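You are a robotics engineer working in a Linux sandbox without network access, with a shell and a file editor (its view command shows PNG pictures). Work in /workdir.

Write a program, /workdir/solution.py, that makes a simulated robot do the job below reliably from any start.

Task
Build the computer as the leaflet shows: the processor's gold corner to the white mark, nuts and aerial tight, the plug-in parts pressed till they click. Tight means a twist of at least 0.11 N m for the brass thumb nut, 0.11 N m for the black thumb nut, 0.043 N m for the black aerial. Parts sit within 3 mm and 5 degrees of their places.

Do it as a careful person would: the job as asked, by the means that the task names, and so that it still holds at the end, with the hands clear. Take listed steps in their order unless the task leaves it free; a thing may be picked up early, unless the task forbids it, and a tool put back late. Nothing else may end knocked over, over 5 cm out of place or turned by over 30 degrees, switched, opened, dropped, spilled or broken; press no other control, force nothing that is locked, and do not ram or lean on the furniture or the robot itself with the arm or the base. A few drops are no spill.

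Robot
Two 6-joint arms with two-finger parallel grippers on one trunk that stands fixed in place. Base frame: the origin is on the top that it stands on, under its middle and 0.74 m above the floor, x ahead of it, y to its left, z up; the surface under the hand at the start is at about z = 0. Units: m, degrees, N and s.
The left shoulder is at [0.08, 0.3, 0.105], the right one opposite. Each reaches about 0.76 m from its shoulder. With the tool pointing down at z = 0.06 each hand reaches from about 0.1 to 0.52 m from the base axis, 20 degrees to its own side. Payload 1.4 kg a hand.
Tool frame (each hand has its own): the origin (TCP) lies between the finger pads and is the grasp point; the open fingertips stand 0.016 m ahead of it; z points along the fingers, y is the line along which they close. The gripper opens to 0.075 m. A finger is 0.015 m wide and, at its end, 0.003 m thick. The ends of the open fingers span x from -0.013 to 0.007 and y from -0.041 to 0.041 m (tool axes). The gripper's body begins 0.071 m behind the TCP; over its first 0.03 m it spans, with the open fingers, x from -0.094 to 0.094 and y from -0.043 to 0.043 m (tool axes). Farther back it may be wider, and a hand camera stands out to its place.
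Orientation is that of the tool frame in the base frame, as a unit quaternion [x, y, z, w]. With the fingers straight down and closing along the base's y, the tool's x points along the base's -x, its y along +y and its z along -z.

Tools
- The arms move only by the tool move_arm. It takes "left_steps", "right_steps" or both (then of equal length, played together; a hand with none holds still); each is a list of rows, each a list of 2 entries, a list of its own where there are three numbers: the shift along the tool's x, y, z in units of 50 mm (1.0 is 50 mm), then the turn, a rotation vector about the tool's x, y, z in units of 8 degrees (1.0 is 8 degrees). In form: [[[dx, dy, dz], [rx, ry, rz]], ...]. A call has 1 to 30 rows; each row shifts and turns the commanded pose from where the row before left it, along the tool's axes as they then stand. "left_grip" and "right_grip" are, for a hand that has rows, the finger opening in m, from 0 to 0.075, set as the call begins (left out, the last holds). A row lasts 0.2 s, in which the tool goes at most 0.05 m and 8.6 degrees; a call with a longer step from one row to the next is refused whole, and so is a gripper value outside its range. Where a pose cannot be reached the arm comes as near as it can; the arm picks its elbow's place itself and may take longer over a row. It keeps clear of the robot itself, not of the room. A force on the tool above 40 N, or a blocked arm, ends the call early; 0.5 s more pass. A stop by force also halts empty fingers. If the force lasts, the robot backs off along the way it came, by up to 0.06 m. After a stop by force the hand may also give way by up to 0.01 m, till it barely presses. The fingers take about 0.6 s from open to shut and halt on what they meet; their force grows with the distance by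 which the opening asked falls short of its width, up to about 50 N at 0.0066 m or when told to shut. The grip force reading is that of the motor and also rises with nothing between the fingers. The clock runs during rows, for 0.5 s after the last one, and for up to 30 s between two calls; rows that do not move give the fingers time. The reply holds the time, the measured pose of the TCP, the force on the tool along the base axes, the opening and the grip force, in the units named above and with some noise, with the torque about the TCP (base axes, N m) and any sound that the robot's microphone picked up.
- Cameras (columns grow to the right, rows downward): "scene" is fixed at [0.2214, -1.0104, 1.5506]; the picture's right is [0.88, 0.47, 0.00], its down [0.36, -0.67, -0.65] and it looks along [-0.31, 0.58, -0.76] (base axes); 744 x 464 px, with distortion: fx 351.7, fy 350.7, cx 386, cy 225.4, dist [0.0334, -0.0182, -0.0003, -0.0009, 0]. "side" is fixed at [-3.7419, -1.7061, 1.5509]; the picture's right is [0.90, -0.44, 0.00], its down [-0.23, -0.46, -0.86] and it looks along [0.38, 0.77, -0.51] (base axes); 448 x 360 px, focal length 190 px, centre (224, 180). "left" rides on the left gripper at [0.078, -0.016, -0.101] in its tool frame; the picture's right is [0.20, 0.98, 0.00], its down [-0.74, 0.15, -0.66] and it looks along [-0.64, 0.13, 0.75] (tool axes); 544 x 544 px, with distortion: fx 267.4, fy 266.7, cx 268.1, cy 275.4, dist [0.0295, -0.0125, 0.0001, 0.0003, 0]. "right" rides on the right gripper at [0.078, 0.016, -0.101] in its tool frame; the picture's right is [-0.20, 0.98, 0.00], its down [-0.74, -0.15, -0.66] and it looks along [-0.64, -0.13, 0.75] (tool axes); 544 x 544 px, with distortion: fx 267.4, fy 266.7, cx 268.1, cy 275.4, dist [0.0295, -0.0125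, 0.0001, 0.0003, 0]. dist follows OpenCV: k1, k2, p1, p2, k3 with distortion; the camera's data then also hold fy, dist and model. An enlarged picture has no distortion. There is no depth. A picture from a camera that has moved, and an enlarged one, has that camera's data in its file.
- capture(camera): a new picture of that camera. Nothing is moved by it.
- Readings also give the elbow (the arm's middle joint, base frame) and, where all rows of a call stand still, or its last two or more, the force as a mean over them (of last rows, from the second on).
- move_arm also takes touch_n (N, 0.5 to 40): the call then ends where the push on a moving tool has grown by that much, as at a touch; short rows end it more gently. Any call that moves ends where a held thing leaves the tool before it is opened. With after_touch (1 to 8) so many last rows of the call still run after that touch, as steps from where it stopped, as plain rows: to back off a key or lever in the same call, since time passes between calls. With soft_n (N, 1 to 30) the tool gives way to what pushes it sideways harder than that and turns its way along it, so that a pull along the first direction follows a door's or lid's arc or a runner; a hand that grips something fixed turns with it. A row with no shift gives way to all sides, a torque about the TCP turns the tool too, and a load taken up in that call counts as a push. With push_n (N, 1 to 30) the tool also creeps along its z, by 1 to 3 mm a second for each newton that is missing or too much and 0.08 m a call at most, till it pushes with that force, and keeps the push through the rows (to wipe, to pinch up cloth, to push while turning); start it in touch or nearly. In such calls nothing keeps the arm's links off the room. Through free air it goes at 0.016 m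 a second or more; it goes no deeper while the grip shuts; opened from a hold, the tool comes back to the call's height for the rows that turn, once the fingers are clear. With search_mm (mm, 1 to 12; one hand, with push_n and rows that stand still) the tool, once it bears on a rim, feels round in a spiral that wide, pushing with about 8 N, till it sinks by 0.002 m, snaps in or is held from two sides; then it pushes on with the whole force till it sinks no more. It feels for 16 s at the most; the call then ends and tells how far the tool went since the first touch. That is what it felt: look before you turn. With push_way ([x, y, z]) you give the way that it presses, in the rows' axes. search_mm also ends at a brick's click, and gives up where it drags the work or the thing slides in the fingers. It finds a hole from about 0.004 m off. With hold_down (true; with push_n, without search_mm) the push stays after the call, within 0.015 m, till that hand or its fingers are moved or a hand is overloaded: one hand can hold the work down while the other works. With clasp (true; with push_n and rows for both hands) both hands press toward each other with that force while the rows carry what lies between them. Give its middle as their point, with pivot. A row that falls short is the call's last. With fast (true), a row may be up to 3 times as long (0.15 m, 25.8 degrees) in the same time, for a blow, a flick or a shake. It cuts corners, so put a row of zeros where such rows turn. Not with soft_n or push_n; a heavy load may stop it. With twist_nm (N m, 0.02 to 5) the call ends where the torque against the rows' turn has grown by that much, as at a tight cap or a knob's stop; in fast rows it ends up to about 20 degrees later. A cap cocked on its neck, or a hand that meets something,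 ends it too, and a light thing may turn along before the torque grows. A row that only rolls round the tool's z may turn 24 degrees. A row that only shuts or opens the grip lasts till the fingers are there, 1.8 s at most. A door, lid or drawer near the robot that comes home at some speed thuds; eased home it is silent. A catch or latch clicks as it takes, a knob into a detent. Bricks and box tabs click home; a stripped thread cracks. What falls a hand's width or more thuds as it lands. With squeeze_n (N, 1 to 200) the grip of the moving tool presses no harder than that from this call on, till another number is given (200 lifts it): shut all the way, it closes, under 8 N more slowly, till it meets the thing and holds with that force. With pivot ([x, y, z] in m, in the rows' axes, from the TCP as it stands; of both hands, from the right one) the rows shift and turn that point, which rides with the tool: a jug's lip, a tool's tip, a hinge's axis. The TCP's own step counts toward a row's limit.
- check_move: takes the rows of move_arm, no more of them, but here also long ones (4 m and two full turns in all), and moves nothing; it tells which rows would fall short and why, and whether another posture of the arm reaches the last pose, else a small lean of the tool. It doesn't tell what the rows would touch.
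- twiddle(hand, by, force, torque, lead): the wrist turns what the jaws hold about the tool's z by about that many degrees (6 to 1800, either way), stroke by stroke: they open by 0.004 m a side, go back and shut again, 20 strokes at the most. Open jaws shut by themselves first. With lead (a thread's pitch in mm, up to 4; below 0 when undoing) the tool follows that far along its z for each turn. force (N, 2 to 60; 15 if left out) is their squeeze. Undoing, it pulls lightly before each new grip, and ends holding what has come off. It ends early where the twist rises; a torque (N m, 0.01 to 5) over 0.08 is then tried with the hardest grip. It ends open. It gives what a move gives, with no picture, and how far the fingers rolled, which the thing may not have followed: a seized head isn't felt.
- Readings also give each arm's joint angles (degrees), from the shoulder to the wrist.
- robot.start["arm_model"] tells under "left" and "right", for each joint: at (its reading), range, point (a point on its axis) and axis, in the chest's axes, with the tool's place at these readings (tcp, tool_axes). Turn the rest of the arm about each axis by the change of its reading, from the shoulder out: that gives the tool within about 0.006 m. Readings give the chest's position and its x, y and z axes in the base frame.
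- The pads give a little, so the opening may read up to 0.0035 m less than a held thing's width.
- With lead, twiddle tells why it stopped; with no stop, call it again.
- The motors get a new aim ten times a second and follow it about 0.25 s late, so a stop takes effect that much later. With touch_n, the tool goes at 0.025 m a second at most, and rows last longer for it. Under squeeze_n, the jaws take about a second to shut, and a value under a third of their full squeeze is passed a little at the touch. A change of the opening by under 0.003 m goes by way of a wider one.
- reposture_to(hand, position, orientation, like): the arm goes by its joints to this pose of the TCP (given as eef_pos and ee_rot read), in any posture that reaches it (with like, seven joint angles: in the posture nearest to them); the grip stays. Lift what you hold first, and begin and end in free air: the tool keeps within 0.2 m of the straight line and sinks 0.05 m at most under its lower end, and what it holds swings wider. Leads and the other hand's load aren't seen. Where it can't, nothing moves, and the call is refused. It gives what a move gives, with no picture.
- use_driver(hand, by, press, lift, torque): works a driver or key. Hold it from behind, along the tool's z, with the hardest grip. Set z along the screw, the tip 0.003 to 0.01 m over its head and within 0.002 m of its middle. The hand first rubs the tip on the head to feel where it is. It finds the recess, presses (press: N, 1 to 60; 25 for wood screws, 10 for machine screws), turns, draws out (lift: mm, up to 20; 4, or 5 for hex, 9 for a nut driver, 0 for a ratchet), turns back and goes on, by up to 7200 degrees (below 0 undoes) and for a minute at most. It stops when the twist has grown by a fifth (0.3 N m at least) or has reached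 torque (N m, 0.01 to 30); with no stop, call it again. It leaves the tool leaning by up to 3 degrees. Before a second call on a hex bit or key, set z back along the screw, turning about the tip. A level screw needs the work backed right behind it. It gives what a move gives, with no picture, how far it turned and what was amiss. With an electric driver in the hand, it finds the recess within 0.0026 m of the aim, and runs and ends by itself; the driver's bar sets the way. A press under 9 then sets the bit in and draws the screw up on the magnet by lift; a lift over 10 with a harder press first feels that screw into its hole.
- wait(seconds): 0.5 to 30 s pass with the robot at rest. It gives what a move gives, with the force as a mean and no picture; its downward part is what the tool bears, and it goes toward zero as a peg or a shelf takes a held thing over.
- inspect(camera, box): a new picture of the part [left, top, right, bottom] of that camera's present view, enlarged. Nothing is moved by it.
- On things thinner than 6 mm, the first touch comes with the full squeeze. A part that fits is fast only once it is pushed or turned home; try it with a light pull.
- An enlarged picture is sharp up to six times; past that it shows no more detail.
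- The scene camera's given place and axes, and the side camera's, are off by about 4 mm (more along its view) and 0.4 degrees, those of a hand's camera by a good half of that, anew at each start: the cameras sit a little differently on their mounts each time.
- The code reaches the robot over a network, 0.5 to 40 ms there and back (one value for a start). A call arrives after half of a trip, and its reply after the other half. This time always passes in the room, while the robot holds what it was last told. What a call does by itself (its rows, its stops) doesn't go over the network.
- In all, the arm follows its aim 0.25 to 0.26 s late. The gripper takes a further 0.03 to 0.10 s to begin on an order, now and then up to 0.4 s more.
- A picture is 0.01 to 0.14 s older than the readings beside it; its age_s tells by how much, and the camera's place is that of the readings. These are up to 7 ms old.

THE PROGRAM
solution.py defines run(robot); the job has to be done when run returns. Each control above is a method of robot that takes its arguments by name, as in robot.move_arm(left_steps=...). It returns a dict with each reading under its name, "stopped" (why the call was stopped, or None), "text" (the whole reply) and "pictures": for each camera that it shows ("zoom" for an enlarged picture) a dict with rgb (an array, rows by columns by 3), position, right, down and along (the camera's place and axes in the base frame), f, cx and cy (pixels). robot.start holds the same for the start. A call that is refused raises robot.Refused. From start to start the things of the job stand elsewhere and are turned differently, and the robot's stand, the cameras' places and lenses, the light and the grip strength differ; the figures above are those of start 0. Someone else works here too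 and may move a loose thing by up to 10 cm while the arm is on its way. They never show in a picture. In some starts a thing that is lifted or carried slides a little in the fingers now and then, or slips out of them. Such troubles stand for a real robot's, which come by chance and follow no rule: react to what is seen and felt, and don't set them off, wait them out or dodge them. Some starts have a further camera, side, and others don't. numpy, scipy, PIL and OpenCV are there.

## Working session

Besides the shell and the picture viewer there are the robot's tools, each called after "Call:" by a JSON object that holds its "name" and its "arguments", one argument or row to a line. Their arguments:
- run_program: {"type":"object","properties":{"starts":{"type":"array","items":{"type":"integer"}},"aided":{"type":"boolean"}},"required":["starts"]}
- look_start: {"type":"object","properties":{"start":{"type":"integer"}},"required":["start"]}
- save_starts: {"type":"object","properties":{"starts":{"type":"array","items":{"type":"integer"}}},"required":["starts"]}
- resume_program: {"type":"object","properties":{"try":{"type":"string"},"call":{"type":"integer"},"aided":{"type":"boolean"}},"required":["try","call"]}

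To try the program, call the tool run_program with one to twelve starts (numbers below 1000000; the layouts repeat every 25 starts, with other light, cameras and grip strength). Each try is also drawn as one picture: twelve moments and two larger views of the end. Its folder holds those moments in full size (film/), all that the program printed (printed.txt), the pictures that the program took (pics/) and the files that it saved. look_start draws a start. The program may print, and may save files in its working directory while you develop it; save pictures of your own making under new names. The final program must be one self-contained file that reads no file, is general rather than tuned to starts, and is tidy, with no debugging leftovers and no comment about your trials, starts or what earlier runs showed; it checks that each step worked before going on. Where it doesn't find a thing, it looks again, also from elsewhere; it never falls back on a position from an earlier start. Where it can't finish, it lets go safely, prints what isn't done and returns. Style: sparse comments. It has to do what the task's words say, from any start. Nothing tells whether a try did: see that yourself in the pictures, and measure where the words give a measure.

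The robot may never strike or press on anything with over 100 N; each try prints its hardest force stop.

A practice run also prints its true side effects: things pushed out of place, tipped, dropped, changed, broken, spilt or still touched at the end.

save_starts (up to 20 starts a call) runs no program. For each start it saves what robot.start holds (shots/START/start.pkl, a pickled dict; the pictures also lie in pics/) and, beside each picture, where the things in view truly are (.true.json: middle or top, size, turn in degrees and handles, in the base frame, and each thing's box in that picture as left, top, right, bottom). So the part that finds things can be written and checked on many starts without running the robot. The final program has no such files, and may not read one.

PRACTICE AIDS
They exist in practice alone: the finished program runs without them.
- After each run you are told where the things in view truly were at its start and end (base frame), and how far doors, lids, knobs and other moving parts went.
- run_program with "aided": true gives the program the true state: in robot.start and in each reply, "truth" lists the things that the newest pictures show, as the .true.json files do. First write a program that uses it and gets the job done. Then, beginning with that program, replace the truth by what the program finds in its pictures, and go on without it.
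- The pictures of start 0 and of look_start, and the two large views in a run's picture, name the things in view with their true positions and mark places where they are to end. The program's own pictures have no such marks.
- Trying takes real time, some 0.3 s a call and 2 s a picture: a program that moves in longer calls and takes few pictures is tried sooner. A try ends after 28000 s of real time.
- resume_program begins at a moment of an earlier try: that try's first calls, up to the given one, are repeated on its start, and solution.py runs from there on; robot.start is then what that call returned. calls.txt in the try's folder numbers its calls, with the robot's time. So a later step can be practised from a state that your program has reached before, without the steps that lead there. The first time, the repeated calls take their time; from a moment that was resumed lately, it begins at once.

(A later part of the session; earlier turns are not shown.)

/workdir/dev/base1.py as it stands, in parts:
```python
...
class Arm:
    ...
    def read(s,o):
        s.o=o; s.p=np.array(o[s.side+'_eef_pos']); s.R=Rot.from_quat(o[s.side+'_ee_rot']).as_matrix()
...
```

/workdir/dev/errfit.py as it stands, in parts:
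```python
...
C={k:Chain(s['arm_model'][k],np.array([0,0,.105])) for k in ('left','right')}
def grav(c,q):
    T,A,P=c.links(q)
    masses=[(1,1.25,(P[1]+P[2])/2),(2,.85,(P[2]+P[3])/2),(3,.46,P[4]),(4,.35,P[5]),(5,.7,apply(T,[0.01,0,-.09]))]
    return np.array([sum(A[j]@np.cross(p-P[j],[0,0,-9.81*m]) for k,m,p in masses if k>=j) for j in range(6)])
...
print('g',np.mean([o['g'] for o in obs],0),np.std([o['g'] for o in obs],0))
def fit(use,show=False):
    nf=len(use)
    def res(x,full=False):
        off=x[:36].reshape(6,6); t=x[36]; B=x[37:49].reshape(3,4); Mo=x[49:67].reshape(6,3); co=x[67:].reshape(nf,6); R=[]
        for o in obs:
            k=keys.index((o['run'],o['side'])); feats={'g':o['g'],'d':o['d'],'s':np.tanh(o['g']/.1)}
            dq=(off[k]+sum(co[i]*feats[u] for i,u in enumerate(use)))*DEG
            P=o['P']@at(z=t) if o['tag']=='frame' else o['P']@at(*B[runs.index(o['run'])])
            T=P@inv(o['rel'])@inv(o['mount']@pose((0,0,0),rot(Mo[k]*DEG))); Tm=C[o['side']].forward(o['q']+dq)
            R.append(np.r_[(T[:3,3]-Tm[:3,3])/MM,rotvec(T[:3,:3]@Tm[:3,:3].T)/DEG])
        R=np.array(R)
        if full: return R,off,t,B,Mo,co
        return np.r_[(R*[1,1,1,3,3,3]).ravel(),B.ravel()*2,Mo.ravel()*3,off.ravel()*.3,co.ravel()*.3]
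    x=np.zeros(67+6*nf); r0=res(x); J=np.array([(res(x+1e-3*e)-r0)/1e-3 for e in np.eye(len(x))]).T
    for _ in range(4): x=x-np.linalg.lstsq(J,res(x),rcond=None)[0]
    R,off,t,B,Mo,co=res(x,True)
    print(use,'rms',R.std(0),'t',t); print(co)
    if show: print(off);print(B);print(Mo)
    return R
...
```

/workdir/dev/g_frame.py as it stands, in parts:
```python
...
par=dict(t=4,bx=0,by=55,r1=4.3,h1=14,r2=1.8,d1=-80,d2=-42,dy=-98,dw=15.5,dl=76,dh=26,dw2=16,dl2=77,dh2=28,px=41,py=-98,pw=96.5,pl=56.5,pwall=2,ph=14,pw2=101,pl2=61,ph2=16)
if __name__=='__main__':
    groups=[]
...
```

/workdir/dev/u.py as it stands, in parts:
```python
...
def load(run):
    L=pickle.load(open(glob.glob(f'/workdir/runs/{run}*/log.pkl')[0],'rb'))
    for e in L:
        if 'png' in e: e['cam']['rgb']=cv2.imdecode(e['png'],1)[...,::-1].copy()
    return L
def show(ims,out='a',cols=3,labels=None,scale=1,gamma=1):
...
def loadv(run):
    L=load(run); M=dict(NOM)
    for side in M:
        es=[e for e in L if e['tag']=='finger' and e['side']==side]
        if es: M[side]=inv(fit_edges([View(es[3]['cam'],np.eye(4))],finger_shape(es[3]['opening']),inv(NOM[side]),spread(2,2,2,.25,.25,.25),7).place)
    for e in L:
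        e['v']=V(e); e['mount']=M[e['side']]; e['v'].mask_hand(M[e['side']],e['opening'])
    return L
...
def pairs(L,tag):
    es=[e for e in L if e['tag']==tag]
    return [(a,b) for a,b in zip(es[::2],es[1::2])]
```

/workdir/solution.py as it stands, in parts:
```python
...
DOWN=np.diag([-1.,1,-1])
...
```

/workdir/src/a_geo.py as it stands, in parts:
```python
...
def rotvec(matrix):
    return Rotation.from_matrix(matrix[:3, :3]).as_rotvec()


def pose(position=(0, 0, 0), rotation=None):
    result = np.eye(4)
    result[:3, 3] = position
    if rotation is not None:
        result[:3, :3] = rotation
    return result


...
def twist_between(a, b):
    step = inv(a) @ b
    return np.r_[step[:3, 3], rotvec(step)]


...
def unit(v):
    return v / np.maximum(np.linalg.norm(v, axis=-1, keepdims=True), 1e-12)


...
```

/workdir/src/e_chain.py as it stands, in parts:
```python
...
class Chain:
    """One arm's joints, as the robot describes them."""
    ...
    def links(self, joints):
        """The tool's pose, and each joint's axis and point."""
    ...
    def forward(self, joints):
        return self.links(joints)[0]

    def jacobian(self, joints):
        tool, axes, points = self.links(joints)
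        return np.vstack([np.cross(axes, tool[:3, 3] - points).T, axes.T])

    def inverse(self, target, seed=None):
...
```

```bash
cd /workdir/dev && cat > errfit2.py <<'E'
exec(open('errfit.py').read().split('def fit(')[0])
def fit(feats,show=False,shared=('g',)):
    # linear model: pose error (world twist at the tcp) = sum columns
    rows=[];ys=[];names={}
    def col(n): return names.setdefault(n,len(names))
    A=np.zeros((len(obs),6,800));Y=np.zeros((len(obs),6));sig={}
    U=np.r_[[1/MM]*3,[1/DEG]*3]
    for i,o in enumerate(obs):
        k=(o['run'],o['side']); c=C[o['side']]; T=o['P']@inv(o['rel'])@inv(o['mount']); Tm,Ax,Pt=c.links(o['q']); J=o['J']*U[:,None]*DEG; q=o['q']
        Y[i]=np.r_[(T[:3,3]-Tm[:3,3])/MM,rotvec(T[:3,:3]@Tm[:3,:3].T)/DEG]
        def put(n,v,s): A[i,:,col(n)]+=v; sig[n]=s
        for j in range(6):
            put((k,'off',j),J[:,j],3)
            if 'g' in shared: put(('g',j),J[:,j]*o['g'][j],1)
            if 'd' in shared: put(('d',j),J[:,j]*o['d'][j],1)
            if 'gi' in feats: put((k,'gi',j),J[:,j]*o['g'][j],2)
            if 'lin' in feats: put((k,'lin',j),J[:,j]*(q[j]-c.home[j]),3)
            for h in (1,2):
              if f'h{h}' in feats: put((k,f's{h}',j),J[:,j]*np.sin(h*q[j]),2); put((k,f'c{h}',j),J[:,j]*np.cos(h*q[j]),2)
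        for j in range(3):
            e=np.eye(3)[j]
            if 'base' in feats: put((k,'bt',j),np.r_[e,0,0,0],3); put((k,'br',j),np.r_[np.cross(e,Tm[:3,3]-Pt[0])*DEG/MM,e],1)
            if 'tool' in feats: put((k,'tt',j),np.r_[Tm[:3,j],0,0,0],1)
            put((k,'mr',j),np.r_[0,0,0,Tm[:3,j]],.3)
            if 'len' in feats: put((k,'len',j),np.r_[unit(Pt[j+2]-Pt[j+1]),0,0,0],3)
            if o['tag']=='board': put((o['run'],'B',j),np.r_[-e,0,0,0],.4)
        if o['tag']=='board': put((o['run'],'B',3),-np.r_[np.cross(UP,Tm[:3,3]-o['P'][:3,3])*DEG/MM,UP],.3)
        else: put('t',np.r_[-UP,0,0,0],10)
    n=len(names); W=np.array([1,1,1,3,3,3])*2
    M=np.vstack([(A[:,:,:n]*W[None,:,None]).reshape(-1,n),np.diag([1/sig[k] for k in names])]); x=np.linalg.lstsq(M,np.r_[(Y*W).ravel(),np.zeros(n)],rcond=None)[0]
    R=Y-A[:,:,:n]@x; print(feats,shared,n,'rms',R.std(0),'t',x[names['t']].round(2))
    if show:
        G={}
        for k,i in names.items():
            if k!='t': G.setdefault(k[:-1],[]).append(x[i])
        for k in sorted(G,key=lambda k:str(k[::-1])): print(k,np.round(G[k],2))
    return R
if __name__=='__main__':
  for f in ([],['lin'],['h1'],['h2'],['gi'],['base'],['len'],['tool'],['base','len','tool'],['lin','tool'],['lin','base','tool'],['h1','h2','tool']): fit(f)
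  fit(['lin','tool'],True,('g','d'))
E
python errfit2.py
```

```text
g [ 0.     7.555  5.008  0.333  0.009 -0.001] [0.    1.779 0.291 0.235 0.17  0.02 ]
[] ('g',) 73 rms [0.905 1.    1.492 0.347 0.269 0.189] t 6.3
['lin'] ('g',) 109 rms [0.703 0.778 0.779 0.348 0.262 0.196] t 5.97
['h1'] ('g',) 145 rms [0.651 0.775 0.724 0.339 0.263 0.162] t 5.81
['h2'] ('g',) 145 rms [0.619 0.754 0.673 0.334 0.264 0.161] t 5.84
['gi'] ('g',) 109 rms [0.762 0.983 0.783 0.361 0.253 0.187] t 6.2
['base'] ('g',) 109 rms [0.587 0.617 0.598 0.178 0.167 0.126] t 4.67
['len'] ('g',) 91 rms [0.712 0.93  0.638 0.32  0.224 0.188] t 5.12
['tool'] ('g',) 91 rms [0.843 0.879 1.406 0.329 0.25  0.188] t 5.64
['base', 'len', 'tool'] ('g',) 145 rms [0.488 0.585 0.481 0.174 0.158 0.128] t 4.36
['lin', 'tool'] ('g',) 127 rms [0.664 0.733 0.735 0.33  0.243 0.192] t 5.59
['lin', 'base', 'tool'] ('g',) 163 rms [0.556 0.566 0.532 0.171 0.144 0.113] t 3.82
['h1', 'h2', 'tool'] ('g',) 235 rms [0.573 0.653 0.567 0.322 0.249 0.148] t 5.54
['lin', 'tool'] ('g', 'd') 133 rms [0.595 0.62  0.726 0.323 0.246 0.177] t 5.62
('008_start1', 'B') [-1.96  0.96  0.39 -0.71]
('008_start20', 'B') [-0.4   0.5   1.   -0.13]
('008_start4', 'B') [ 0.73 -0.7  -0.79  0.71]
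('d',) [-0.1  -0.04 -0.01 -0.   -0.07  0.02]
('g',) [ 0.    0.04  0.66 -0.33 -0.32 -0.75]
(('008_start1', 'left'), 'lin') [-0.77  0.08  0.23  0.33  1.07 -0.04]
(('008_start1', 'right'), 'lin') [ 0.17  0.7  -0.1   0.08  1.07 -0.02]
(('008_start20', 'left'), 'lin') [-0.55  0.23  0.25  0.42  0.65 -0.04]
(('008_start20', 'right'), 'lin') [ 0.74  0.73 -0.45 -0.54  0.35 -0.02]
(('008_start4', 'left'), 'lin') [ 1.21  0.91 -1.05 -1.69 -1.46 -0.06]
(('008_start4', 'right'), 'lin') [ 0.15  0.07  0.15  0.51  1.4  -0.  ]
(('008_start1', 'left'), 'mr') [-0.05  0.22  0.03]
(('008_start1', 'right'), 'mr') [ 0.28 -0.    0.01]
(('008_start20', 'left'), 'mr') [-0.23  0.37  0.03]
(('008_start20', 'right'), 'mr') [ 0.33 -0.02  0.02]
(('008_start4', 'left'), 'mr') [-0.54 -0.17 -0.04]
(('008_start4', 'right'), 'mr') [ 0.24  0.05 -0.01]
(('008_start1', 'left'), 'off') [ 0.74  0.83 -4.1   1.78  2.17 -0.82]
(('008_start1', 'right'), 'off') [ 1.08 -0.74 -2.65 -0.92  1.31 -0.26]
(('008_start20', 'left'), 'off') [ 0.69  0.11 -3.92  1.22  1.48 -1.41]
(('008_start20', 'right'), 'off') [-0.2  -1.11 -2.35 -0.92 -0.8   0.56]
(('008_start4', 'left'), 'off') [-0.56 -2.56 -1.76 -1.51 -1.44  2.19]
(('008_start4', 'right'), 'off') [ 0.37  0.54 -3.78  0.69  1.13 -1.41]
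(('008_start1', 'left'), 'tt') [-0.3  -0.33 -1.22]
(('008_start1', 'right'), 'tt') [ 0.28 -0.23 -0.29]
(('008_start20', 'left'), 'tt') [-0.37 -0.28  0.63]
(('008_start20', 'right'), 'tt') [ 0.15 -0.14  0.92]
(('008_start4', 'left'), 'tt') [-0.12  0.3   6.31]
(('008_start4', 'right'), 'tt') [ 0.07 -0.11 -1.19]
```

```bash
cd /workdir/dev && cat > /tmp/e.py <<'E'
__name__='x'
exec(open('errfit2.py').read())
fit(['base','tool'],False,('g',))
R=fit(['base','tool'],True,('g','d'))
fit(['base','tool','len'],False,('g','d'))
fit(['base','tool','gi'],False,('g','d'))
fit(['base','tool','h1'],False,('g','d'))
for k in keys: print(k,tw(twist_between(NOM[k[1]],[o for o in obs if (o['run'],o['side'])==k][0]['mount'])))
E
cp /tmp/e.py _e.py; python _e.py
```

```text
g [ 0.     7.555  5.008  0.333  0.009 -0.001] [0.    1.779 0.291 0.235 0.17  0.02 ]
['base', 'tool'] ('g',) 127 rms [0.518 0.59  0.606 0.176 0.162 0.126] t 4.59
['base', 'tool'] ('g', 'd') 133 rms [0.406 0.445 0.591 0.172 0.166 0.104] t 4.42
('008_start1', 'B') [-0.12  0.46  0.23 -0.17]
('008_start20', 'B') [0.02 0.57 0.09 0.24]
('008_start4', 'B') [-0.08  0.17 -0.16 -0.09]
(('008_start1', 'left'), 'br') [-0.13 -1.17 -0.07]
(('008_start1', 'right'), 'br') [-0.01 -1.2   0.04]
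(('008_start20', 'left'), 'br') [-0.23 -0.69 -0.04]
(('008_start20', 'right'), 'br') [-0.42 -0.76 -0.02]
(('008_start4', 'left'), 'br') [-0.1  -1.38  0.05]
(('008_start4', 'right'), 'br') [-0.37 -0.95  0.03]
(('008_start1', 'left'), 'bt') [ 9.48 -0.09 -2.87]
(('008_start1', 'right'), 'bt') [-1.84  0.5   1.6 ]
(('008_start20', 'left'), 'bt') [ 4.72 -1.53 -4.88]
(('008_start20', 'right'), 'bt') [-2.78 -2.55  1.22]
(('008_start4', 'left'), 'bt') [-8.7   3.56 -4.15]
(('008_start4', 'right'), 'bt') [ 5.02  0.59 -0.41]
('d',) [-0.1  -0.01  0.    0.   -0.04 -0.02]
('g',) [-0.    0.06  0.25 -0.09  0.06 -0.48]
(('008_start1', 'left'), 'mr') [-0.16  0.12  0.  ]
(('008_start1', 'right'), 'mr') [ 0.16 -0.12 -0.01]
(('008_start20', 'left'), 'mr') [-0.27  0.31  0.02]
(('008_start20', 'right'), 'mr') [0.26 0.   0.  ]
(('008_start4', 'left'), 'mr') [-0.33  0.24 -0.02]
(('008_start4', 'right'), 'mr') [ 0.25 -0.1  -0.  ]
(('008_start1', 'left'), 'off') [ 0.63  0.21 -0.87  1.94  1.74 -0.17]
(('008_start1', 'right'), 'off') [ 0.36  0.21 -0.42 -1.44  0.47 -0.88]
(('008_start20', 'left'), 'off') [ 0.38 -0.23 -1.54  1.6   1.31 -1.21]
(('008_start20', 'right'), 'off') [-0.18 -0.22 -0.7  -1.43 -1.63  0.19]
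(('008_start4', 'left'), 'off') [-0.48  0.47 -1.71 -1.85 -2.15  1.44]
(('008_start4', 'right'), 'off') [ 0.29 -0.07 -0.61  0.44  0.22 -1.43]
(('008_start1', 'left'), 'tt') [-0.3   0.    0.34]
(('008_start1', 'right'), 'tt') [ 0.13 -0.    0.23]
(('008_start20', 'left'), 'tt') [-0.5  -0.12  0.41]
(('008_start20', 'right'), 'tt') [ 0.12 -0.03  0.16]
(('008_start4', 'left'), 'tt') [-0.61  0.07 -0.47]
(('008_start4', 'right'), 'tt') [-0.14 -0.21  0.16]
['base', 'tool', 'len'] ('g', 'd') 151 rms [0.386 0.437 0.467 0.168 0.162 0.107] t 4.24
['base', 'tool', 'gi'] ('g', 'd') 169 rms [0.426 0.463 0.564 0.157 0.155 0.104] t 4.39
['base', 'tool', 'h1'] ('g', 'd') 205 rms [0.418 0.424 0.5   0.164 0.147 0.081] t 3.71
('008_start1', 'left') [-0.7   1.32 -2.32  0.04  0.03 -0.1 ]
('008_start1', 'right') [ 0.43  3.15 -1.51 -0.03  0.01  0.06]
('008_start20', 'left') [-2.06  1.07 -2.76  0.08  0.01 -0.26]
('008_start20', 'right') [-2.95  0.3  -1.54 -0.07  0.06  0.01]
('008_start4', 'left') [-1.02 -1.5   1.61  0.04  0.1  -0.08]
('008_start4', 'right') [ 0.38  0.02 -0.57  0.    0.01  0.26]
```

```bash
cd /workdir/dev && cat > errfit3.py <<'E'
exec(open('errfit.py').read().split('def fit(')[0])
from scipy.optimize import minimize
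names={}
def col(n): return names.setdefault(n,len(names))
A=np.zeros((len(obs),6,1200));Y=np.zeros((len(obs),6));grp={}
U=np.r_[[1/MM]*3,[1/DEG]*3]
for i,o in enumerate(obs):
    k=(o['run'],o['side']); c=C[o['side']]; T=o['P']@inv(o['rel'])@inv(o['mount']); Tm,Ax,Pt=c.links(o['q']); J=o['J']*U[:,None]*DEG; q=o['q']; J0=c.jacobian(c.home)*U[:,None]*DEG; J0[3:]=0
    Y[i]=np.r_[(T[:3,3]-Tm[:3,3])/MM,rotvec(T[:3,:3]@Tm[:3,:3].T)/DEG]
    def put(n,v,s): A[i,:,col(n)]+=v; grp[n]=s
    for j in range(6):
        put((k,'off',j),J[:,j],'off_big' if j<3 else 'off_wrist')
        put((k,'offz',j),J[:,j]-J0[:,j],'offz_big' if j<3 else 'offz_wrist')
        put(('g',j),J[:,j]*o['g'][j],'g'); put(('d',j),J[:,j]*o['d'][j],'d')
        put((k,'gi',j),J[:,j]*o['g'][j],'gi'); put((k,'lin',j),J[:,j]*(q[j]-c.home[j]),'lin')
        put((k,'s',j),J[:,j]*np.sin(q[j]),'h1');put((k,'c',j),J[:,j]*np.cos(q[j]),'h1')
        for a,e in enumerate(np.linalg.svd(c.axes[j][None])[2]):
            Rj=np.eye(3)
            for m in range(j): Rj=Rj@rot(c.axes[m]*(q[m]-c.home[m]))
            e=Rj@e
            put((k,f'lt{j}',a),np.r_[e,0,0,0],'lt' if j else 'bt')
            if a: put((k,f'lr{j}',a),np.r_[np.cross(e,Tm[:3,3]-Pt[j])*DEG/MM,e],'lr' if j else 'br')
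    for j in range(3):
        e=np.eye(3)[j]
        put((k,'tt',j),np.r_[Tm[:3,j],0,0,0],'tt'); put((k,'mr',j),np.r_[0,0,0,Tm[:3,j]],'mr')
        put((o['side'],'tts',j),np.r_[Tm[:3,j],0,0,0],'tts'); put((o['side'],'mrs',j),np.r_[0,0,0,Tm[:3,j]],'mrs')
        put((k,'wr',j),np.r_[0,0,0,e],'wr')
        put(('brs',j),np.r_[np.cross(e,Tm[:3,3]-Pt[0])*DEG/MM,e],'brs')
        if o['tag']=='board': put((o['run'],'B',j),np.r_[-e,0,0,0],'fix')
        else: put(('fr',j),np.r_[np.cross(e,Tm[:3,3]-o['P'][:3,3])*DEG/MM,e],'fr'); put((o['run'],'ft',j),np.r_[e,0,0,0],'ft')
    if o['tag']=='board': put((o['run'],'B',3),-np.r_[np.cross(UP,Tm[:3,3]-o['P'][:3,3])*DEG/MM,UP],'fix')
    else: put(('t',0),np.r_[-UP,0,0,0]*20,'fix')
n=len(names);A=A[:,:,:n].reshape(-1,n);y=Y.ravel()
G=sorted(set(grp.values())-{'fix'}); K={g:(lambda m:A[:,m]@A[:,m].T)([grp[k]==g for k in names]) for g in G+['fix']}
K['np']=np.diag(np.tile([1,1,1,0,0,0],len(obs))*1.);K['nr']=np.diag(np.tile([0,0,0,1,1,1],len(obs))*1.)
from scipy.linalg import block_diag
for j in range(6): K[f'nq{j}']=block_diag(*[np.outer(v,v) for v in [(o['J']*U[:,None]*DEG)[:,j] for o in obs]])
G=[g for g in K if g!='fix']
def nll(l):
    S=.09*K['fix']+sum(np.exp(2*x)*K[g] for x,g in zip(l,G))+1e-5*np.eye(len(y)); Si=np.linalg.inv(S); a=Si@y; W=Si-np.outer(a,a)
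    return .5*(y@a+np.linalg.slogdet(S)[1]),np.array([np.exp(2*x)*(W*K[g]).sum() for x,g in zip(l,G)])
r=minimize(nll,np.full(len(G),-1.),jac=True,method='L-BFGS-B',bounds=[(-6,3)]*len(G)); sg=dict(zip(G,np.exp(r.x))); print(r.fun,{g:round(float(s),2) for g,s in sg.items() if s>.012}); sg['fix']=.3
S=sum(sg[g]**2*K[g] for g in sg); x=np.array([sg[grp[k]]**2 for k in names])*(A.T@np.linalg.solve(S,y))
D={}
for k,i in names.items(): D.setdefault(k[:-1],[]).append(x[i])
for k in sorted(D,key=lambda k:str(k[::-1])):
    if np.abs(D[k]).max()>.07: print(k,np.round(D[k],2))
E
python errfit3.py
```

```text
g [ 0.     7.555  5.008  0.333  0.009 -0.001] [0.    1.779 0.291 0.235 0.17  0.02 ]
-220.35466371292193 {'br': 0.18, 'brs': 0.51, 'd': 0.04, 'fr': 0.24, 'ft': 0.85, 'g': 0.09, 'lt': 1.16, 'mr': 0.07, 'mrs': 0.18, 'offz_big': 0.37, 'offz_wrist': 1.31, 'tts': 0.18, 'np': 0.44, 'nr': 0.16, 'nq0': 0.04}
('008_start1', 'B') [-0.07  0.05  0.12 -0.14]
('008_start20', 'B') [0.01 0.19 0.06 0.26]
('008_start4', 'B') [-0.03  0.12  0.03 -0.09]
('brs',) [ 0.07 -0.86 -0.07]
('d',) [-0.09 -0.    0.02 -0.   -0.04 -0.01]
('fr',) [-0.14 -0.36  0.02]
('008_start1', 'ft') [0.39 0.83 0.2 ]
('008_start20', 'ft') [0.71 1.15 0.28]
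('008_start4', 'ft') [ 0.42  0.57 -0.54]
('g',) [ 0.    0.07  0.08  0.11  0.04 -0.  ]
(('008_start1', 'left'), 'lr0') [-0.14  0.08]
(('008_start20', 'left'), 'lr0') [ 0.23 -0.01]
(('008_start20', 'right'), 'lr0') [0.09 0.06]
(('008_start4', 'left'), 'lr0') [-0.24  0.11]
(('008_start4', 'right'), 'lr0') [-0.03  0.09]
(('008_start1', 'left'), 'lt1') [-0.2  -0.56 -0.81]
(('008_start1', 'right'), 'lt1') [ 0.05  0.19 -0.61]
(('008_start20', 'left'), 'lt1') [-0.1  -0.46  0.32]
(('008_start20', 'right'), 'lt1') [ 0.07  0.64 -0.68]
(('008_start4', 'left'), 'lt1') [-0.1  -0.65 -0.97]
(('008_start4', 'right'), 'lt1') [ 0.03  0.63 -0.49]
(('008_start1', 'left'), 'lt2') [-0.2  -1.41 -0.51]
(('008_start1', 'right'), 'lt2') [ 0.05 -0.7  -0.01]
(('008_start20', 'left'), 'lt2') [-0.1  -0.55 -0.3 ]
(('008_start20', 'right'), 'lt2') [0.07 0.17 0.16]
(('008_start4', 'left'), 'lt2') [-0.1  -1.67 -0.63]
(('008_start4', 'right'), 'lt2') [ 0.03 -0.13  0.07]
(('008_start1', 'left'), 'lt3') [-0.2  -1.54 -0.56]
(('008_start1', 'right'), 'lt3') [ 0.05  0.78 -1.25]
(('008_start20', 'left'), 'lt3') [-0.1  -1.76  0.9 ]
(('008_start20', 'right'), 'lt3') [ 0.07  0.7  -1.01]
(('008_start4', 'left'), 'lt3') [-0.1  -1.49 -0.66]
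(('008_start4', 'right'), 'lt3') [ 0.03  0.79 -0.65]
(('008_start1', 'left'), 'lt4') [1.03 0.2  1.47]
(('008_start1', 'right'), 'lt4') [-0.98  0.05 -1.25]
(('008_start20', 'left'), 'lt4') [1.14 0.1  1.1 ]
(('008_start20', 'right'), 'lt4') [-0.4   0.07 -1.22]
(('008_start4', 'left'), 'lt4') [0.82 0.1  0.94]
(('008_start4', 'right'), 'lt4') [-0.5   0.03 -0.78]
(('008_start1', 'left'), 'lt5') [0.88 0.76 1.02]
(('008_start1', 'right'), 'lt5') [-0.23 -0.68 -0.99]
(('008_start20', 'left'), 'lt5') [1.45 0.91 1.13]
(('008_start20', 'right'), 'lt5') [-0.08 -0.52 -0.41]
(('008_start4', 'left'), 'lt5') [1.17 0.03 0.82]
(('008_start4', 'right'), 'lt5') [ 0.4 -0.3 -0.5]
(('008_start20', 'left'), 'mr') [-0.03  0.08  0.02]
('left', 'mrs') [-0.23  0.22  0.02]
('right', 'mrs') [ 0.19 -0.08 -0.04]
(('008_start1', 'left'), 'offz') [ 0.56 -0.11  0.04  1.98  1.48 -0.17]
(('008_start1', 'right'), 'offz') [ 0.35 -0.22  0.23 -0.95  0.36 -0.91]
(('008_start20', 'left'), 'offz') [ 0.25 -0.19 -0.17  0.93  1.   -1.21]
(('008_start20', 'right'), 'offz') [-0.24 -0.16  0.08 -1.04 -1.65  0.16]
(('008_start4', 'left'), 'offz') [-0.78 -0.06 -0.31 -2.16 -2.33  1.32]
(('008_start4', 'right'), 'offz') [ 0.23 -0.14  0.16  0.84  0.16 -1.53]
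('t',) [0.14]
('left', 'tts') [-0.26 -0.03  0.09]
```

```bash
cd /workdir/dev && python - <<'E'
s=open('errfit3.py').read()
s=s.replace("        put((k,'gi',j)","        g0=grav(c,c.home); put(('gz',j),J[:,j]*o['g'][j]-J0[:,j]*g0[j],'gz'); put(('offs',j),J[:,j],'offs'); put(('offsz',j),J[:,j]-J0[:,j],'offsz'); put((o['side'],'offsz2',j),J[:,j]-J0[:,j],'offsz2'); put(('sg',j),J[:,j]*np.tanh(o['g'][j]/.05),'sg')\n        put((k,'gi',j)")
s=s.replace("put((o['run'],'ft',j),np.r_[e,0,0,0],'ft')","put((o['run'],'ft',j),np.r_[e,0,0,0],'ft'); put(('fts',j),np.r_[e,0,0,0],'fts')\n        put((o['side'],'bts',j),np.r_[e,0,0,0],'bts')")
s=s.replace("    if o['tag']=='board': put((o['run'],'B',3)","    put((o['tag'],'scale',0),np.r_[(o['cam'][:3,3]-o['P'][:3,3])/MM*.01,0,0,0],'scale')\n    if o['tag']=='board': put((o['run'],'B',3)")
open('errfit3.py','w').write(s)
E
python errfit3.py | grep -v "008_start.*'l[tr]"
```

```text
g [ 0.     7.555  5.008  0.333  0.009 -0.001] [0.    1.779 0.291 0.235 0.17  0.02 ]
-226.7892250069276 {'br': 0.15, 'brs': 0.56, 'bts': 0.02, 'd': 0.04, 'fr': 0.19, 'ft': 0.02, 'fts': 0.55, 'g': 0.09, 'gz': 0.07, 'lt': 0.18, 'mr': 0.06, 'mrs': 0.2, 'offs': 0.15, 'offz_big': 0.39, 'offz_wrist': 1.37, 'scale': 0.42, 'tts': 0.52, 'wr': 0.13, 'np': 0.51, 'nr': 0.16, 'nq0': 0.01}
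('008_start1', 'B') [-0.02 -0.17  0.05 -0.14]
('008_start20', 'B') [0.15 0.09 0.04 0.26]
('008_start4', 'B') [-0.05 -0.   -0.04 -0.09]
('brs',) [ 0.04 -0.95  0.11]
('d',) [-0.09 -0.02  0.01 -0.   -0.03 -0.01]
('fr',) [-0.13 -0.27  0.02]
('fts',) [ 0.59  0.04 -0.03]
('g',) [ 0.    0.13  0.02  0.02  0.02 -0.  ]
('gz',) [ 0.   -0.09  0.05  0.01  0.01 -0.  ]
('left', 'mrs') [-0.24  0.22  0.  ]
('right', 'mrs') [ 0.2  -0.09 -0.02]
('offs',) [ 0.07  0.13 -0.09 -0.11 -0.04 -0.02]
(('008_start1', 'left'), 'offz') [ 0.71  0.05  0.01  2.2   1.53 -0.09]
(('008_start1', 'right'), 'offz') [ 0.11 -0.04  0.3  -0.99  0.41 -0.9 ]
(('008_start20', 'left'), 'offz') [ 0.4  -0.15 -0.54  1.64  1.08 -1.14]
(('008_start20', 'right'), 'offz') [-0.54  0.09  0.11 -1.13 -1.61  0.1 ]
(('008_start4', 'left'), 'offz') [-0.65  0.26 -0.38 -2.11 -2.31  1.31]
(('008_start4', 'right'), 'offz') [ 0.02  0.02  0.15  0.86  0.21 -1.52]
('board', 'scale') [0.37]
('frame', 'scale') [0.42]
('t',) [0.17]
('left', 'tts') [-0.9   0.03  0.17]
('right', 'tts') [-0.36 -0.09  0.42]
(('008_start20', 'left'), 'wr') [ 0.07  0.21 -0.04]
(('008_start4', 'left'), 'wr') [-0.1  -0.14  0.04]
```

```bash
cd /workdir
./py <<'E'
L=loadv('008_start1'); ims=[]
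for tag in ('processor','cooling fan'):
    ps=pairs(L,tag); print(tag,len(ps)); ims+=[b['v'].rgb[::-1,::-1] for a,b in ps[:3]]
show(ims,gamma=.75)
E
```

```text
processor 5
cooling fan 5
```

View /workdir/tmp/a.png

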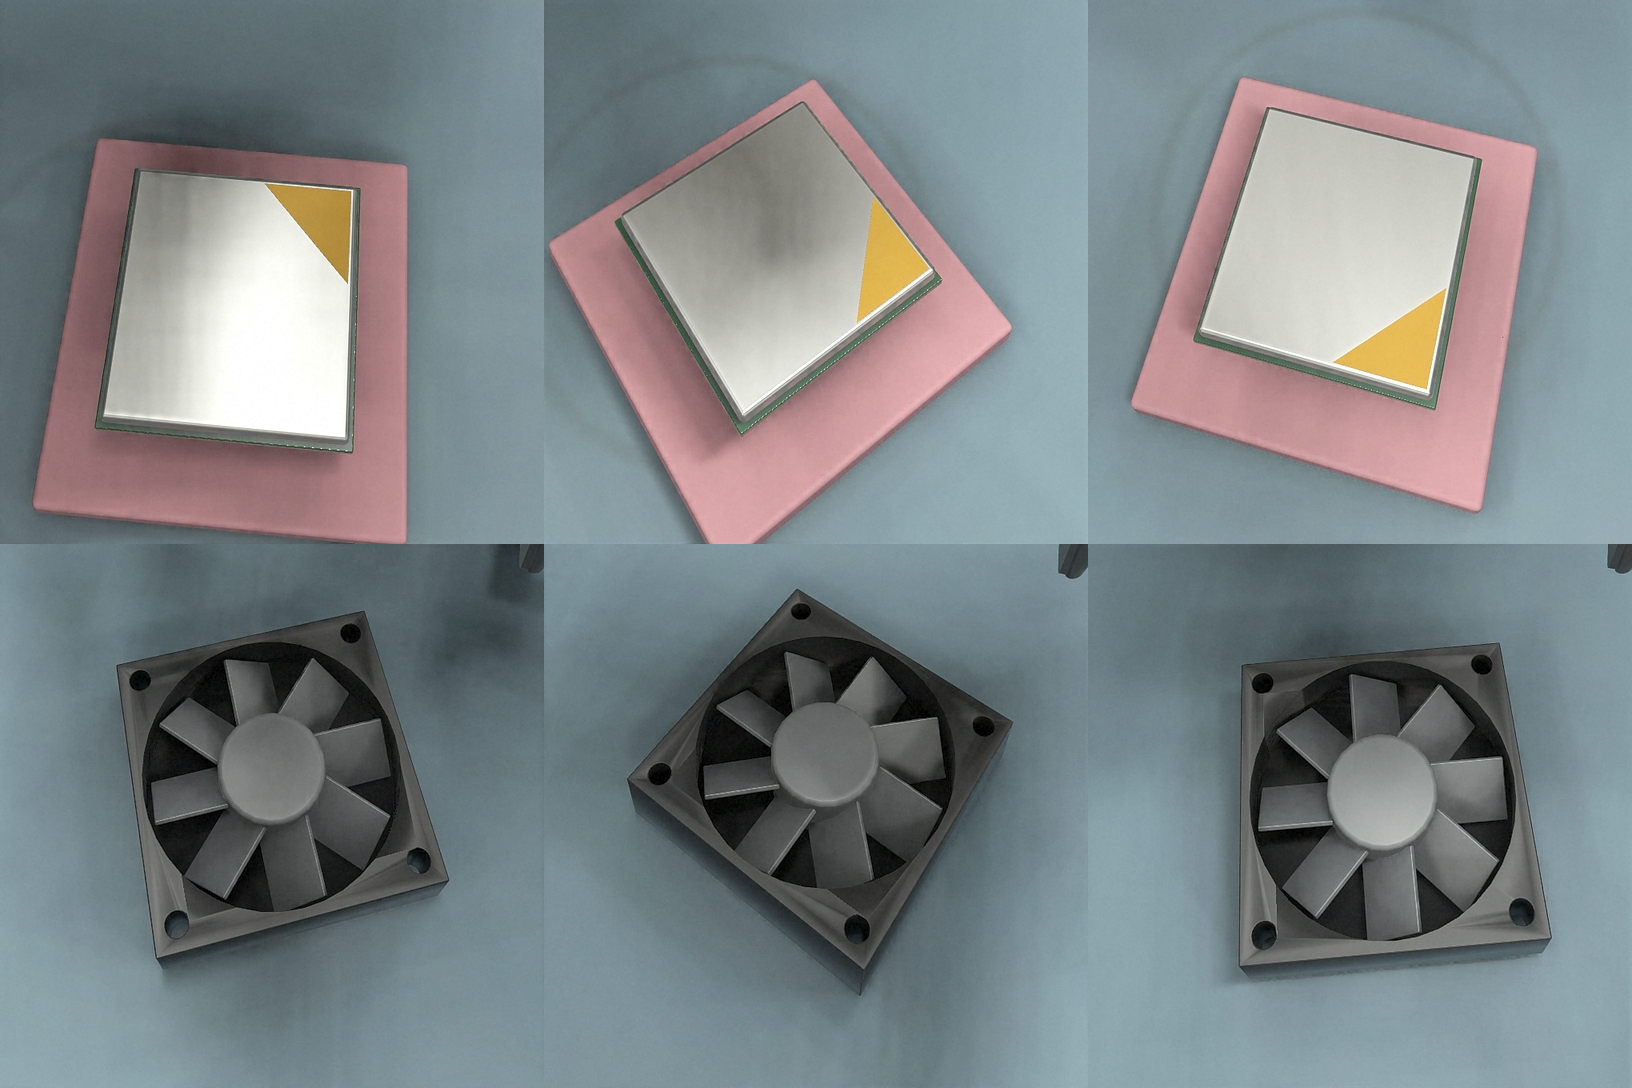

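```bash
cd /workdir/dev && cat > _e.py <<'E'
s=open('errfit3.py').read()
s=s.replace("    def put(n,v,s): A[i,:,col(n)]+=v; grp[n]=s","    def put(n,v,s):\n        if s in ('offz_big','offz_wrist','brs','g','fix','mrs','mr','tts','br','bt','scale','btt','d'): A[i,:,col(n)]+=v; grp[n]=s")
s=s.replace("put((k,'wr',j)","put(('btt',j),np.r_[e,0,0,0],'btt');put((k,'wr',j)")
exec(s)
E
python _e.py | grep -v "008_"
```

```text
g [ 0.     7.555  5.008  0.333  0.009 -0.001] [0.    1.779 0.291 0.235 0.17  0.02 ]
-213.9519532499673 {'br': 0.14, 'brs': 0.65, 'bt': 0.74, 'btt': 2.62, 'd': 0.04, 'g': 0.05, 'mr': 0.06, 'mrs': 0.19, 'offz_big': 0.39, 'offz_wrist': 1.39, 'scale': 0.38, 'tts': 0.47, 'np': 0.54, 'nr': 0.17}
('brs',) [-0.13 -1.1  -0.07]
('btt',) [ 1.47  1.08 -3.87]
('d',) [-0.09 -0.02  0.01 -0.   -0.03 -0.02]
('left', 'mrs') [-0.25  0.21 -0.06]
('right', 'mrs') [ 0.18 -0.09  0.02]
('board', 'scale') [0.31]
('frame', 'scale') [0.38]
('t',) [0.23]
('left', 'tts') [-0.82 -0.02  0.27]
('right', 'tts') [-0.42 -0.01 -0.  ]
```

```bash
cd /workdir && ./py <<'E'
s=pickle.load(open('/workdir/shots/1/start.pkl','rb'))
C={k:Chain(s['arm_model'][k],np.array([0,0,.105])) for k in ('left','right')}
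for run in ('008_start1','008_start4','008_start20'):
    L=pickle.load(open(f'/workdir/runs/{run}/log.pkl','rb'))
    for side in C:
        c=C[side]; last=None; D=[]
        for e in L:
            if e['side']!=side or e['tag']=='finger': continue
            q=c.inverse(pose(e['p'],e['R'])); qc=c.inverse(pose(e['cp'],e['cR']))
            if last is not None and np.abs(qc-last).max()>.01: D.append(np.r_[np.where(np.abs(qc-last)>.02,np.sign(qc-last),0),(qc-q)/DEG])
            last=qc
        D=np.array(D); print(run,side,len(D))
        for sg in (1,-1): print('  ',sg,' '.join('%5.2f±%.2f'%(D[D[:,j]==sg,6+j].mean(),D[D[:,j]==sg,6+j].std()) for j in range(6)))
E
```

```text
008_start1 left 39
   1 -0.44±0.32  0.84±0.54 -0.32±0.77  0.40±0.67  0.12±0.17  0.12±0.40
   -1 -0.55±0.46  0.21±0.33 -1.25±1.09 -0.24±0.57 -0.37±0.11 -0.50±0.28
008_start1 right 32
   1 -0.04±0.19  0.42±0.30  0.09±0.39  0.05±0.23  0.19±0.19  0.56±0.24
   -1 -0.27±0.19  0.17±0.31 -0.35±0.47 -0.60±0.28 -0.24±0.14 -0.12±0.26
008_start4 left 38
   1 -0.07±0.21  0.71±0.27  0.08±0.39 -0.03±0.33  0.25±0.12  0.30±0.31
   -1 -0.18±0.26  0.14±0.28 -0.60±0.49 -0.55±0.25 -0.16±0.13 -0.34±0.18
008_start4 right 32
   1 -0.16±0.25  0.67±0.21 -0.19±0.34  0.11±0.28  0.10±0.15  0.29±0.29
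   -1 -0.29±0.27  0.20±0.21 -0.78±0.32 -0.29±0.26 -0.32±0.09 -0.34±0.29
008_start20 left 40
   1  0.01±0.13  0.55±0.27 -0.04±0.37  0.00±0.30  0.21±0.12  0.32±0.26
   -1 -0.05±0.22  0.13±0.23 -0.43±0.44 -0.37±0.31 -0.22±0.15 -0.29±0.21
008_start20 right 32
   1 -0.06±0.20  0.42±0.25  0.28±0.38 -0.10±0.36  0.15±0.20  0.46±0.30
   -1 -0.26±0.20  0.02±0.23 -0.27±0.45 -0.63±0.21 -0.31±0.10 -0.33±0.19
```

```bash
cd /workdir && df -h . | tail -1; du -sh runs/*; ls runs/008_start1 runs/008_start1/pics | head -24; ls runs/008_start1/pics | wc -l; head -8 runs/008_start1/calls.txt | cut -c1-200; ./py <<'E'
L=pickle.load(open('/workdir/runs/008_start1/log.pkl','rb'));print(len(L)); print(L[0]['cam'].keys())
s=pickle.load(open('/workdir/shots/1/start.pkl','rb')); print(s['text'][:1500])
E
```

```text
/dev/vda        252G  2.1G   80G   3% /
1.4M	runs/003_start4
7.5M	runs/004_start0
11M	runs/005_start0
15M	runs/006_start0
45M	runs/007_start0
50M	runs/007_start1
42M	runs/007_start2
140M	runs/008_start1
113M	runs/008_start20
120M	runs/008_start4
16M	runs/009_start1
runs/008_start1:
calls.txt
film
film.png
log.pkl
log.txt
pics
printed.txt
solution.py

runs/008_start1/pics:
000_left.json
000_left.png
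000_right.json
000_right.png
000_scene.json
000_scene.png
000_side.json
000_side.png
002_left.json
002_left.png
003_zoom.json
003_zoom.png
005_left.json
332
1 1.4 s move_arm
2 1.4 s capture
3 1.4 s inspect
4 3.0 s move_arm
5 3.0 s capture
6 3.1 s inspect
7 4.7 s move_arm
8 4.7 s capture
162
dict_keys(['position', 'right', 'down', 'along', 'f', 'cx', 'cy', 'fy', 'dist', 'model', 'age_s'])
t: 0.0
left_eef_pos: [0.3976, 0.2966, 0.1114]
left_ee_rot: [0.0, 1.0, -0.003, -0.01]
left_contact_force: [0.5, -1.3, -1.0]
left_ft_torque: [0.0, -0.05, -0.02]
left_opening: 0.075
left_finger_force: 0.0
left_joint angles: [0.4, 25.7, 0.0, 76.2, 79.2, 89.7, 0.4]
left_elbow: [0.195, 0.2991, 0.3432]
right_eef_pos: [0.3967, -0.2966, 0.12]
right_ee_rot: [0.001, 1.0, 0.003, -0.017]
right_contact_force: [0.0, -0.2, -0.6]
right_ft_torque: [-0.03, -0.03, -0.02]
right_opening: 0.075
right_finger_force: 0.0
right_joint angles: [0.4, 26.5, 0.0, 73.4, 82.2, 89.7, 0.4]
right_elbow: [0.198, -0.2992, 0.3411]
chest position: [-0.0001, 0.0001, 0.1051]
chest axes: [[1.0, 0.0, 0.0], [0.0, 1.0, 0.0], [0.0, 0.0, 1.0]]
```

```bash
cd /workdir && cat > dev/logger.py <<'E'


import pickle as _pickle, time as _time, traceback as _tb
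_LOGF = [None]; _CALL = [0]
def note(*a):
    if _LOGF[0] is None: _LOGF[0] = open('log.txt', 'a')
    print(f'[{_CALL[0]}]', *[np.round(x, 2).tolist() if isinstance(x, (np.ndarray, float)) else x for x in a], file=_LOGF[0], flush=True)
def keep(tag, **k):
    with open('keep.pkl', 'ab') as f: _pickle.dump(dict(tag=tag, call=_CALL[0], **k), f)
def tw(t): return np.r_[t[:3] / MM, t[3:] / DEG].round(2)
def tp(t): return tw(np.r_[t[:3, 3], rotvec(t)])
class _Proxy:
    def __init__(s, robot):
        s._r = robot; s.start = robot.start; s.Refused = robot.Refused; s._f = open('calls.pkl', 'wb'); s._put('start', {}, robot.start)
    def _put(s, name, kw, o):
        o = dict(o)
        if 'pictures' in o: o['pictures'] = {k: {a: b for a, b in v.items() if a != 'rgb'} for k, v in o['pictures'].items()}
        _pickle.dump((_CALL[0], name, kw, o), s._f); s._f.flush()
    def __getattr__(s, name):
        def call(**kw):
            _CALL[0] += 1
            try: o = getattr(s._r, name)(**kw)
            except s.Refused as e:
                note('REFUSED', name, str(e)); s._put(name, kw, {'refused': str(e)}); raise
            s._put(name, kw, o)
            extra = [l for l in o['text'].split('\n') if l and not l.startswith(('t:', 'left_', 'right_', 'chest', 'left joints', 'right joints'))]
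            if name not in ('capture', 'inspect') and (extra or o.get('stopped')): note('>>', name, o.get('t'), o.get('stopped'), ' | '.join(extra))
            return o
        return call
_run = run
def run(robot):
    t0 = _time.process_time()
    try: _run(_Proxy(robot))
    except Exception: note(_tb.format_exc()); print(_tb.format_exc()[-600:])
    print('calls', _CALL[0], 'cpu', round(_time.process_time() - t0))
E
cat > src/f_arm.py <<'E'


# ---------------------------------------------------------------- arms

class Trouble(Exception):
    """A step did not go as it should."""


class Arm:
    def __init__(self, robot, side):
        self.robot, self.side = robot, side
        self.chain = Chain(robot.start["arm_model"][side], np.array(robot.start["chest position"]))
        self.joints = self.chain.home.copy()
        self.absorb(robot.start)
        self.command = self.joints.copy()

    def absorb(self, reply):
        self.reply = reply
        self.reading = pose(reply[f"{self.side}_eef_pos"], Rotation.from_quat(reply[f"{self.side}_ee_rot"]).as_matrix())
        self.joints = self.chain.inverse(self.reading, np.array(reply[f"{self.side}_joint angles"])[MOVING_JOINTS] * DEG)
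        self.opening = reply[f"{self.side}_opening"]

    def send(self, path, grip=None, **options):
        """Plays commanded joint angles, one set a row."""
        poses = [self.chain.forward(joints) for joints in [self.command, *path]]
        steps = [twist_between(a, b) for a, b in zip(poses, poses[1:])]
        rows = [[(step[:3] / 0.05).tolist(), (step[3:] / DEG / 8).tolist()] for step in steps]
        if grip is not None:
            options[f"{self.side}_grip"] = float(np.clip(grip * MM, 0, 0.075))
        for first in range(0, len(rows), 30):
            self.absorb(self.robot.move_arm(**{f"{self.side}_steps": rows[first:first + 30]}, **options))
        self.command = path[-1]
E
cat > /tmp/x.py <<'E'

def run(robot):
    a=Arm(robot,'left'); c=a.chain
    def jgo(q,step=4,hold=0,**k):
        n=int(np.abs(q-a.command).max()/DEG/step)+1
        a.send([a.command+(q-a.command)*(i+1)/n for i in range(n)]+[q]*hold,**k)
    def st(tag,q=None):
        q=a.command if q is None else q
        note(tag,(a.command-a.joints)/DEG,'err',tw(c.jacobian(q)@(a.joints-q)),a.reply['left_contact_force'],a.reply['left_ft_torque'])
    rng=np.random.default_rng(0)
    q=c.inverse(pose((.33,.08,.10),DOWN)); jgo(q); st('arrive')
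    for k in range(3): a.absorb(robot.wait(seconds=.5+k*k)); st('wait')
    # staircase in all joints
    for d in [.15]*8+[-.15]*16+[.15]*8:
        a.send([a.command+d*DEG]); note('stair',(a.command[0]-q[0])/DEG,(a.joints-q)/DEG)
    for k in range(4):
        q=c.inverse(pose(np.array((.33,.08,.10))+rng.uniform(-.02,.02,3),rot(rng.uniform(-.05,.05,3))@DOWN)); jgo(q,hold=1); st('new',q)
        for i in range(5): a.send([a.command+(q-a.joints)]*2); st('iter',q)
    for k in range(4):
        q=c.inverse(pose(np.array((.33,.08,.10))+rng.uniform(-.02,.02,3),rot(rng.uniform(-.05,.05,3))@DOWN)); jgo(q,hold=1); st('new',q)
        for i in range(3):
            q0=a.command+(q-a.joints)*(i>0); a.send([q0+x*DEG for x in (.6,.6,-.45,-.45,.3,.3,-.15,-.15,0)]); st('dither',q)
    q=c.inverse(pose((.33,.05,.03),DOWN)); jgo(q,hold=2,grip=0); st('over')
    for z in list(range(26,-16,-3))+list(range(-10,30,4)):
        jgo(c.inverse(pose((.33,.05,z*MM),DOWN)),hold=2); st(f'press {z}')
    jgo(q,hold=2); st('over')
    for f in (3,10,25):
        a.send([a.command]*15,push_n=f); st(f'push {f}'); note(a.reading[:3,3]/MM)
        a.send([a.command]*3); st('after'); note(a.reading[:3,3]/MM)
        a.command=a.joints.copy(); jgo(q,hold=2); st('over')
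E
cat src/[a-f]_*.py /tmp/x.py dev/logger.py > solution.py
```

```text
(no output)
```

Call:
{"name": "run_program", "arguments": {
  "starts": [1,4],
  "aided": true
}}

```text
start 1: the program ran to its end; ended at 140 s after 111 calls; force stops 0; side effects: pc frame is still touched; picture: runs/010_start1/film.png
truly, at the start (base frame, m): main board middle [0.415, 0.258, 0.05], turned -88.0 degrees; processor middle [0.356, 0.468, 0.018], turned 26.0 degrees; heat sink middle [0.13, 0.171, 0.02], turned -34.0 degrees; power supply middle [0.16, -0.19, 0.023], turned -22.0 degrees; memory stick middle [0.417, -0.219, 0.025], turned -85.0 degrees; disk drive middle [0.491, -0.317, 0.058], turned -85.0 degrees; black thumb nut middle [0.289, -0.416, 0.008], turned -112.0 degrees; memory stick middle [0.42, -0.255, 0.025], turned -85.0 degrees; disk drive middle [0.45, -0.32, 0.058], turned -85.0 degrees; cooling fan middle [0.231, 0.251, 0.008], turned -92.0 degrees; network card middle [0.402, -0.324, 0.039], turned -85.0 degrees; orange boot stick middle [0.36, -0.302, 0.034], turned -85.0 degrees; black aerial middle [0.364, -0.352, 0.058], turned -85.0 degrees; parts stand middle [0.422, -0.285, 0.013], turned -85.0 degrees; pink block middle [0.356, 0.468, 0.008], turned -64.0 degrees; computer frame middle [0.35, 0.0, 0.016], turned -90.0 degrees
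truly, at the end (base frame, m): main board middle [0.415, 0.258, 0.05], turned -88.0 degrees; processor middle [0.356, 0.468, 0.018], turned 26.0 degrees; heat sink middle [0.13, 0.171, 0.02], turned -34.0 degrees; power supply middle [0.16, -0.19, 0.023], turned -22.0 degrees; memory stick middle [0.417, -0.219, 0.025], turned -85.0 degrees; disk drive middle [0.491, -0.317, 0.058], turned -85.0 degrees; black thumb nut middle [0.289, -0.416, 0.008], turned -112.0 degrees; memory stick middle [0.42, -0.255, 0.025], turned -85.0 degrees; disk drive middle [0.45, -0.32, 0.058], turned -85.0 degrees; cooling fan middle [0.231, 0.251, 0.008], turned -92.0 degrees; network card middle [0.402, -0.324, 0.039], turned -85.0 degrees; orange boot stick middle [0.36, -0.302, 0.034], turned -85.0 degrees; black aerial middle [0.364, -0.352, 0.058], turned -85.0 degrees; computer frame middle [0.35, 0.0, 0.016], turned -90.0 degrees; parts stand middle [0.422, -0.285, 0.013], turned -85.0 degrees; leaflet middle [0.655, 0.088, 0.133], turned -89.0 degrees
calls 111 cpu 1

start 4: the program ran to its end; ended at 135 s after 111 calls; force stops 0; side effects: pc frame is still touched; picture: runs/010_start4/film.png
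truly, at the start (base frame, m): main board middle [0.393, 0.271, 0.05], turned -90.0 degrees; processor middle [0.36, 0.431, 0.018], turned 35.0 degrees; heat sink middle [0.197, 0.247, 0.02], turned 28.0 degrees; black thumb nut middle [0.291, -0.352, 0.008], turned -86.0 degrees; memory stick middle [0.422, -0.216, 0.025], turned -93.0 degrees; disk drive middle [0.483, -0.323, 0.058], turned -93.0 degrees; black thumb nut middle [0.387, -0.445, 0.008], turned -111.0 degrees; memory stick middle [0.42, -0.252, 0.025], turned -93.0 degrees; disk drive middle [0.441, -0.321, 0.058], turned -93.0 degrees; cooling fan middle [0.228, 0.379, 0.008], turned -84.0 degrees; network card middle [0.393, -0.317, 0.039], turned -93.0 degrees; orange boot stick middle [0.354, -0.29, 0.034], turned -93.0 degrees; black aerial middle [0.352, -0.34, 0.058], turned -93.0 degrees; parts stand middle [0.419, -0.282, 0.013], turned -93.0 degrees; pink block middle [0.36, 0.431, 0.008], turned -55.0 degrees; computer frame middle [0.35, 0.0, 0.016], turned -90.0 degrees
truly, at the end (base frame, m): main board middle [0.393, 0.271, 0.05], turned -90.0 degrees; processor middle [0.36, 0.431, 0.018], turned 35.0 degrees; heat sink middle [0.197, 0.247, 0.02], turned 28.0 degrees; black thumb nut middle [0.291, -0.352, 0.008], turned -86.0 degrees; memory stick middle [0.422, -0.216, 0.025], turned -93.0 degrees; disk drive middle [0.483, -0.323, 0.058], turned -93.0 degrees; black thumb nut middle [0.387, -0.445, 0.008], turned -111.0 degrees; memory stick middle [0.42, -0.252, 0.025], turned -93.0 degrees; disk drive middle [0.441, -0.321, 0.058], turned -93.0 degrees; cooling fan middle [0.228, 0.379, 0.008], turned -84.0 degrees; network card middle [0.393, -0.317, 0.039], turned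 -93.0 degrees; orange boot stick middle [0.354, -0.29, 0.034], turned -93.0 degrees; black aerial middle [0.352, -0.34, 0.058], turned -93.0 degrees; computer frame middle [0.35, 0.0, 0.016], turned -90.0 degrees; parts stand middle [0.419, -0.282, 0.013], turned -93.0 degrees; leaflet middle [0.652, 0.061, 0.133], turned -88.0 degrees
calls 111 cpu 1
```

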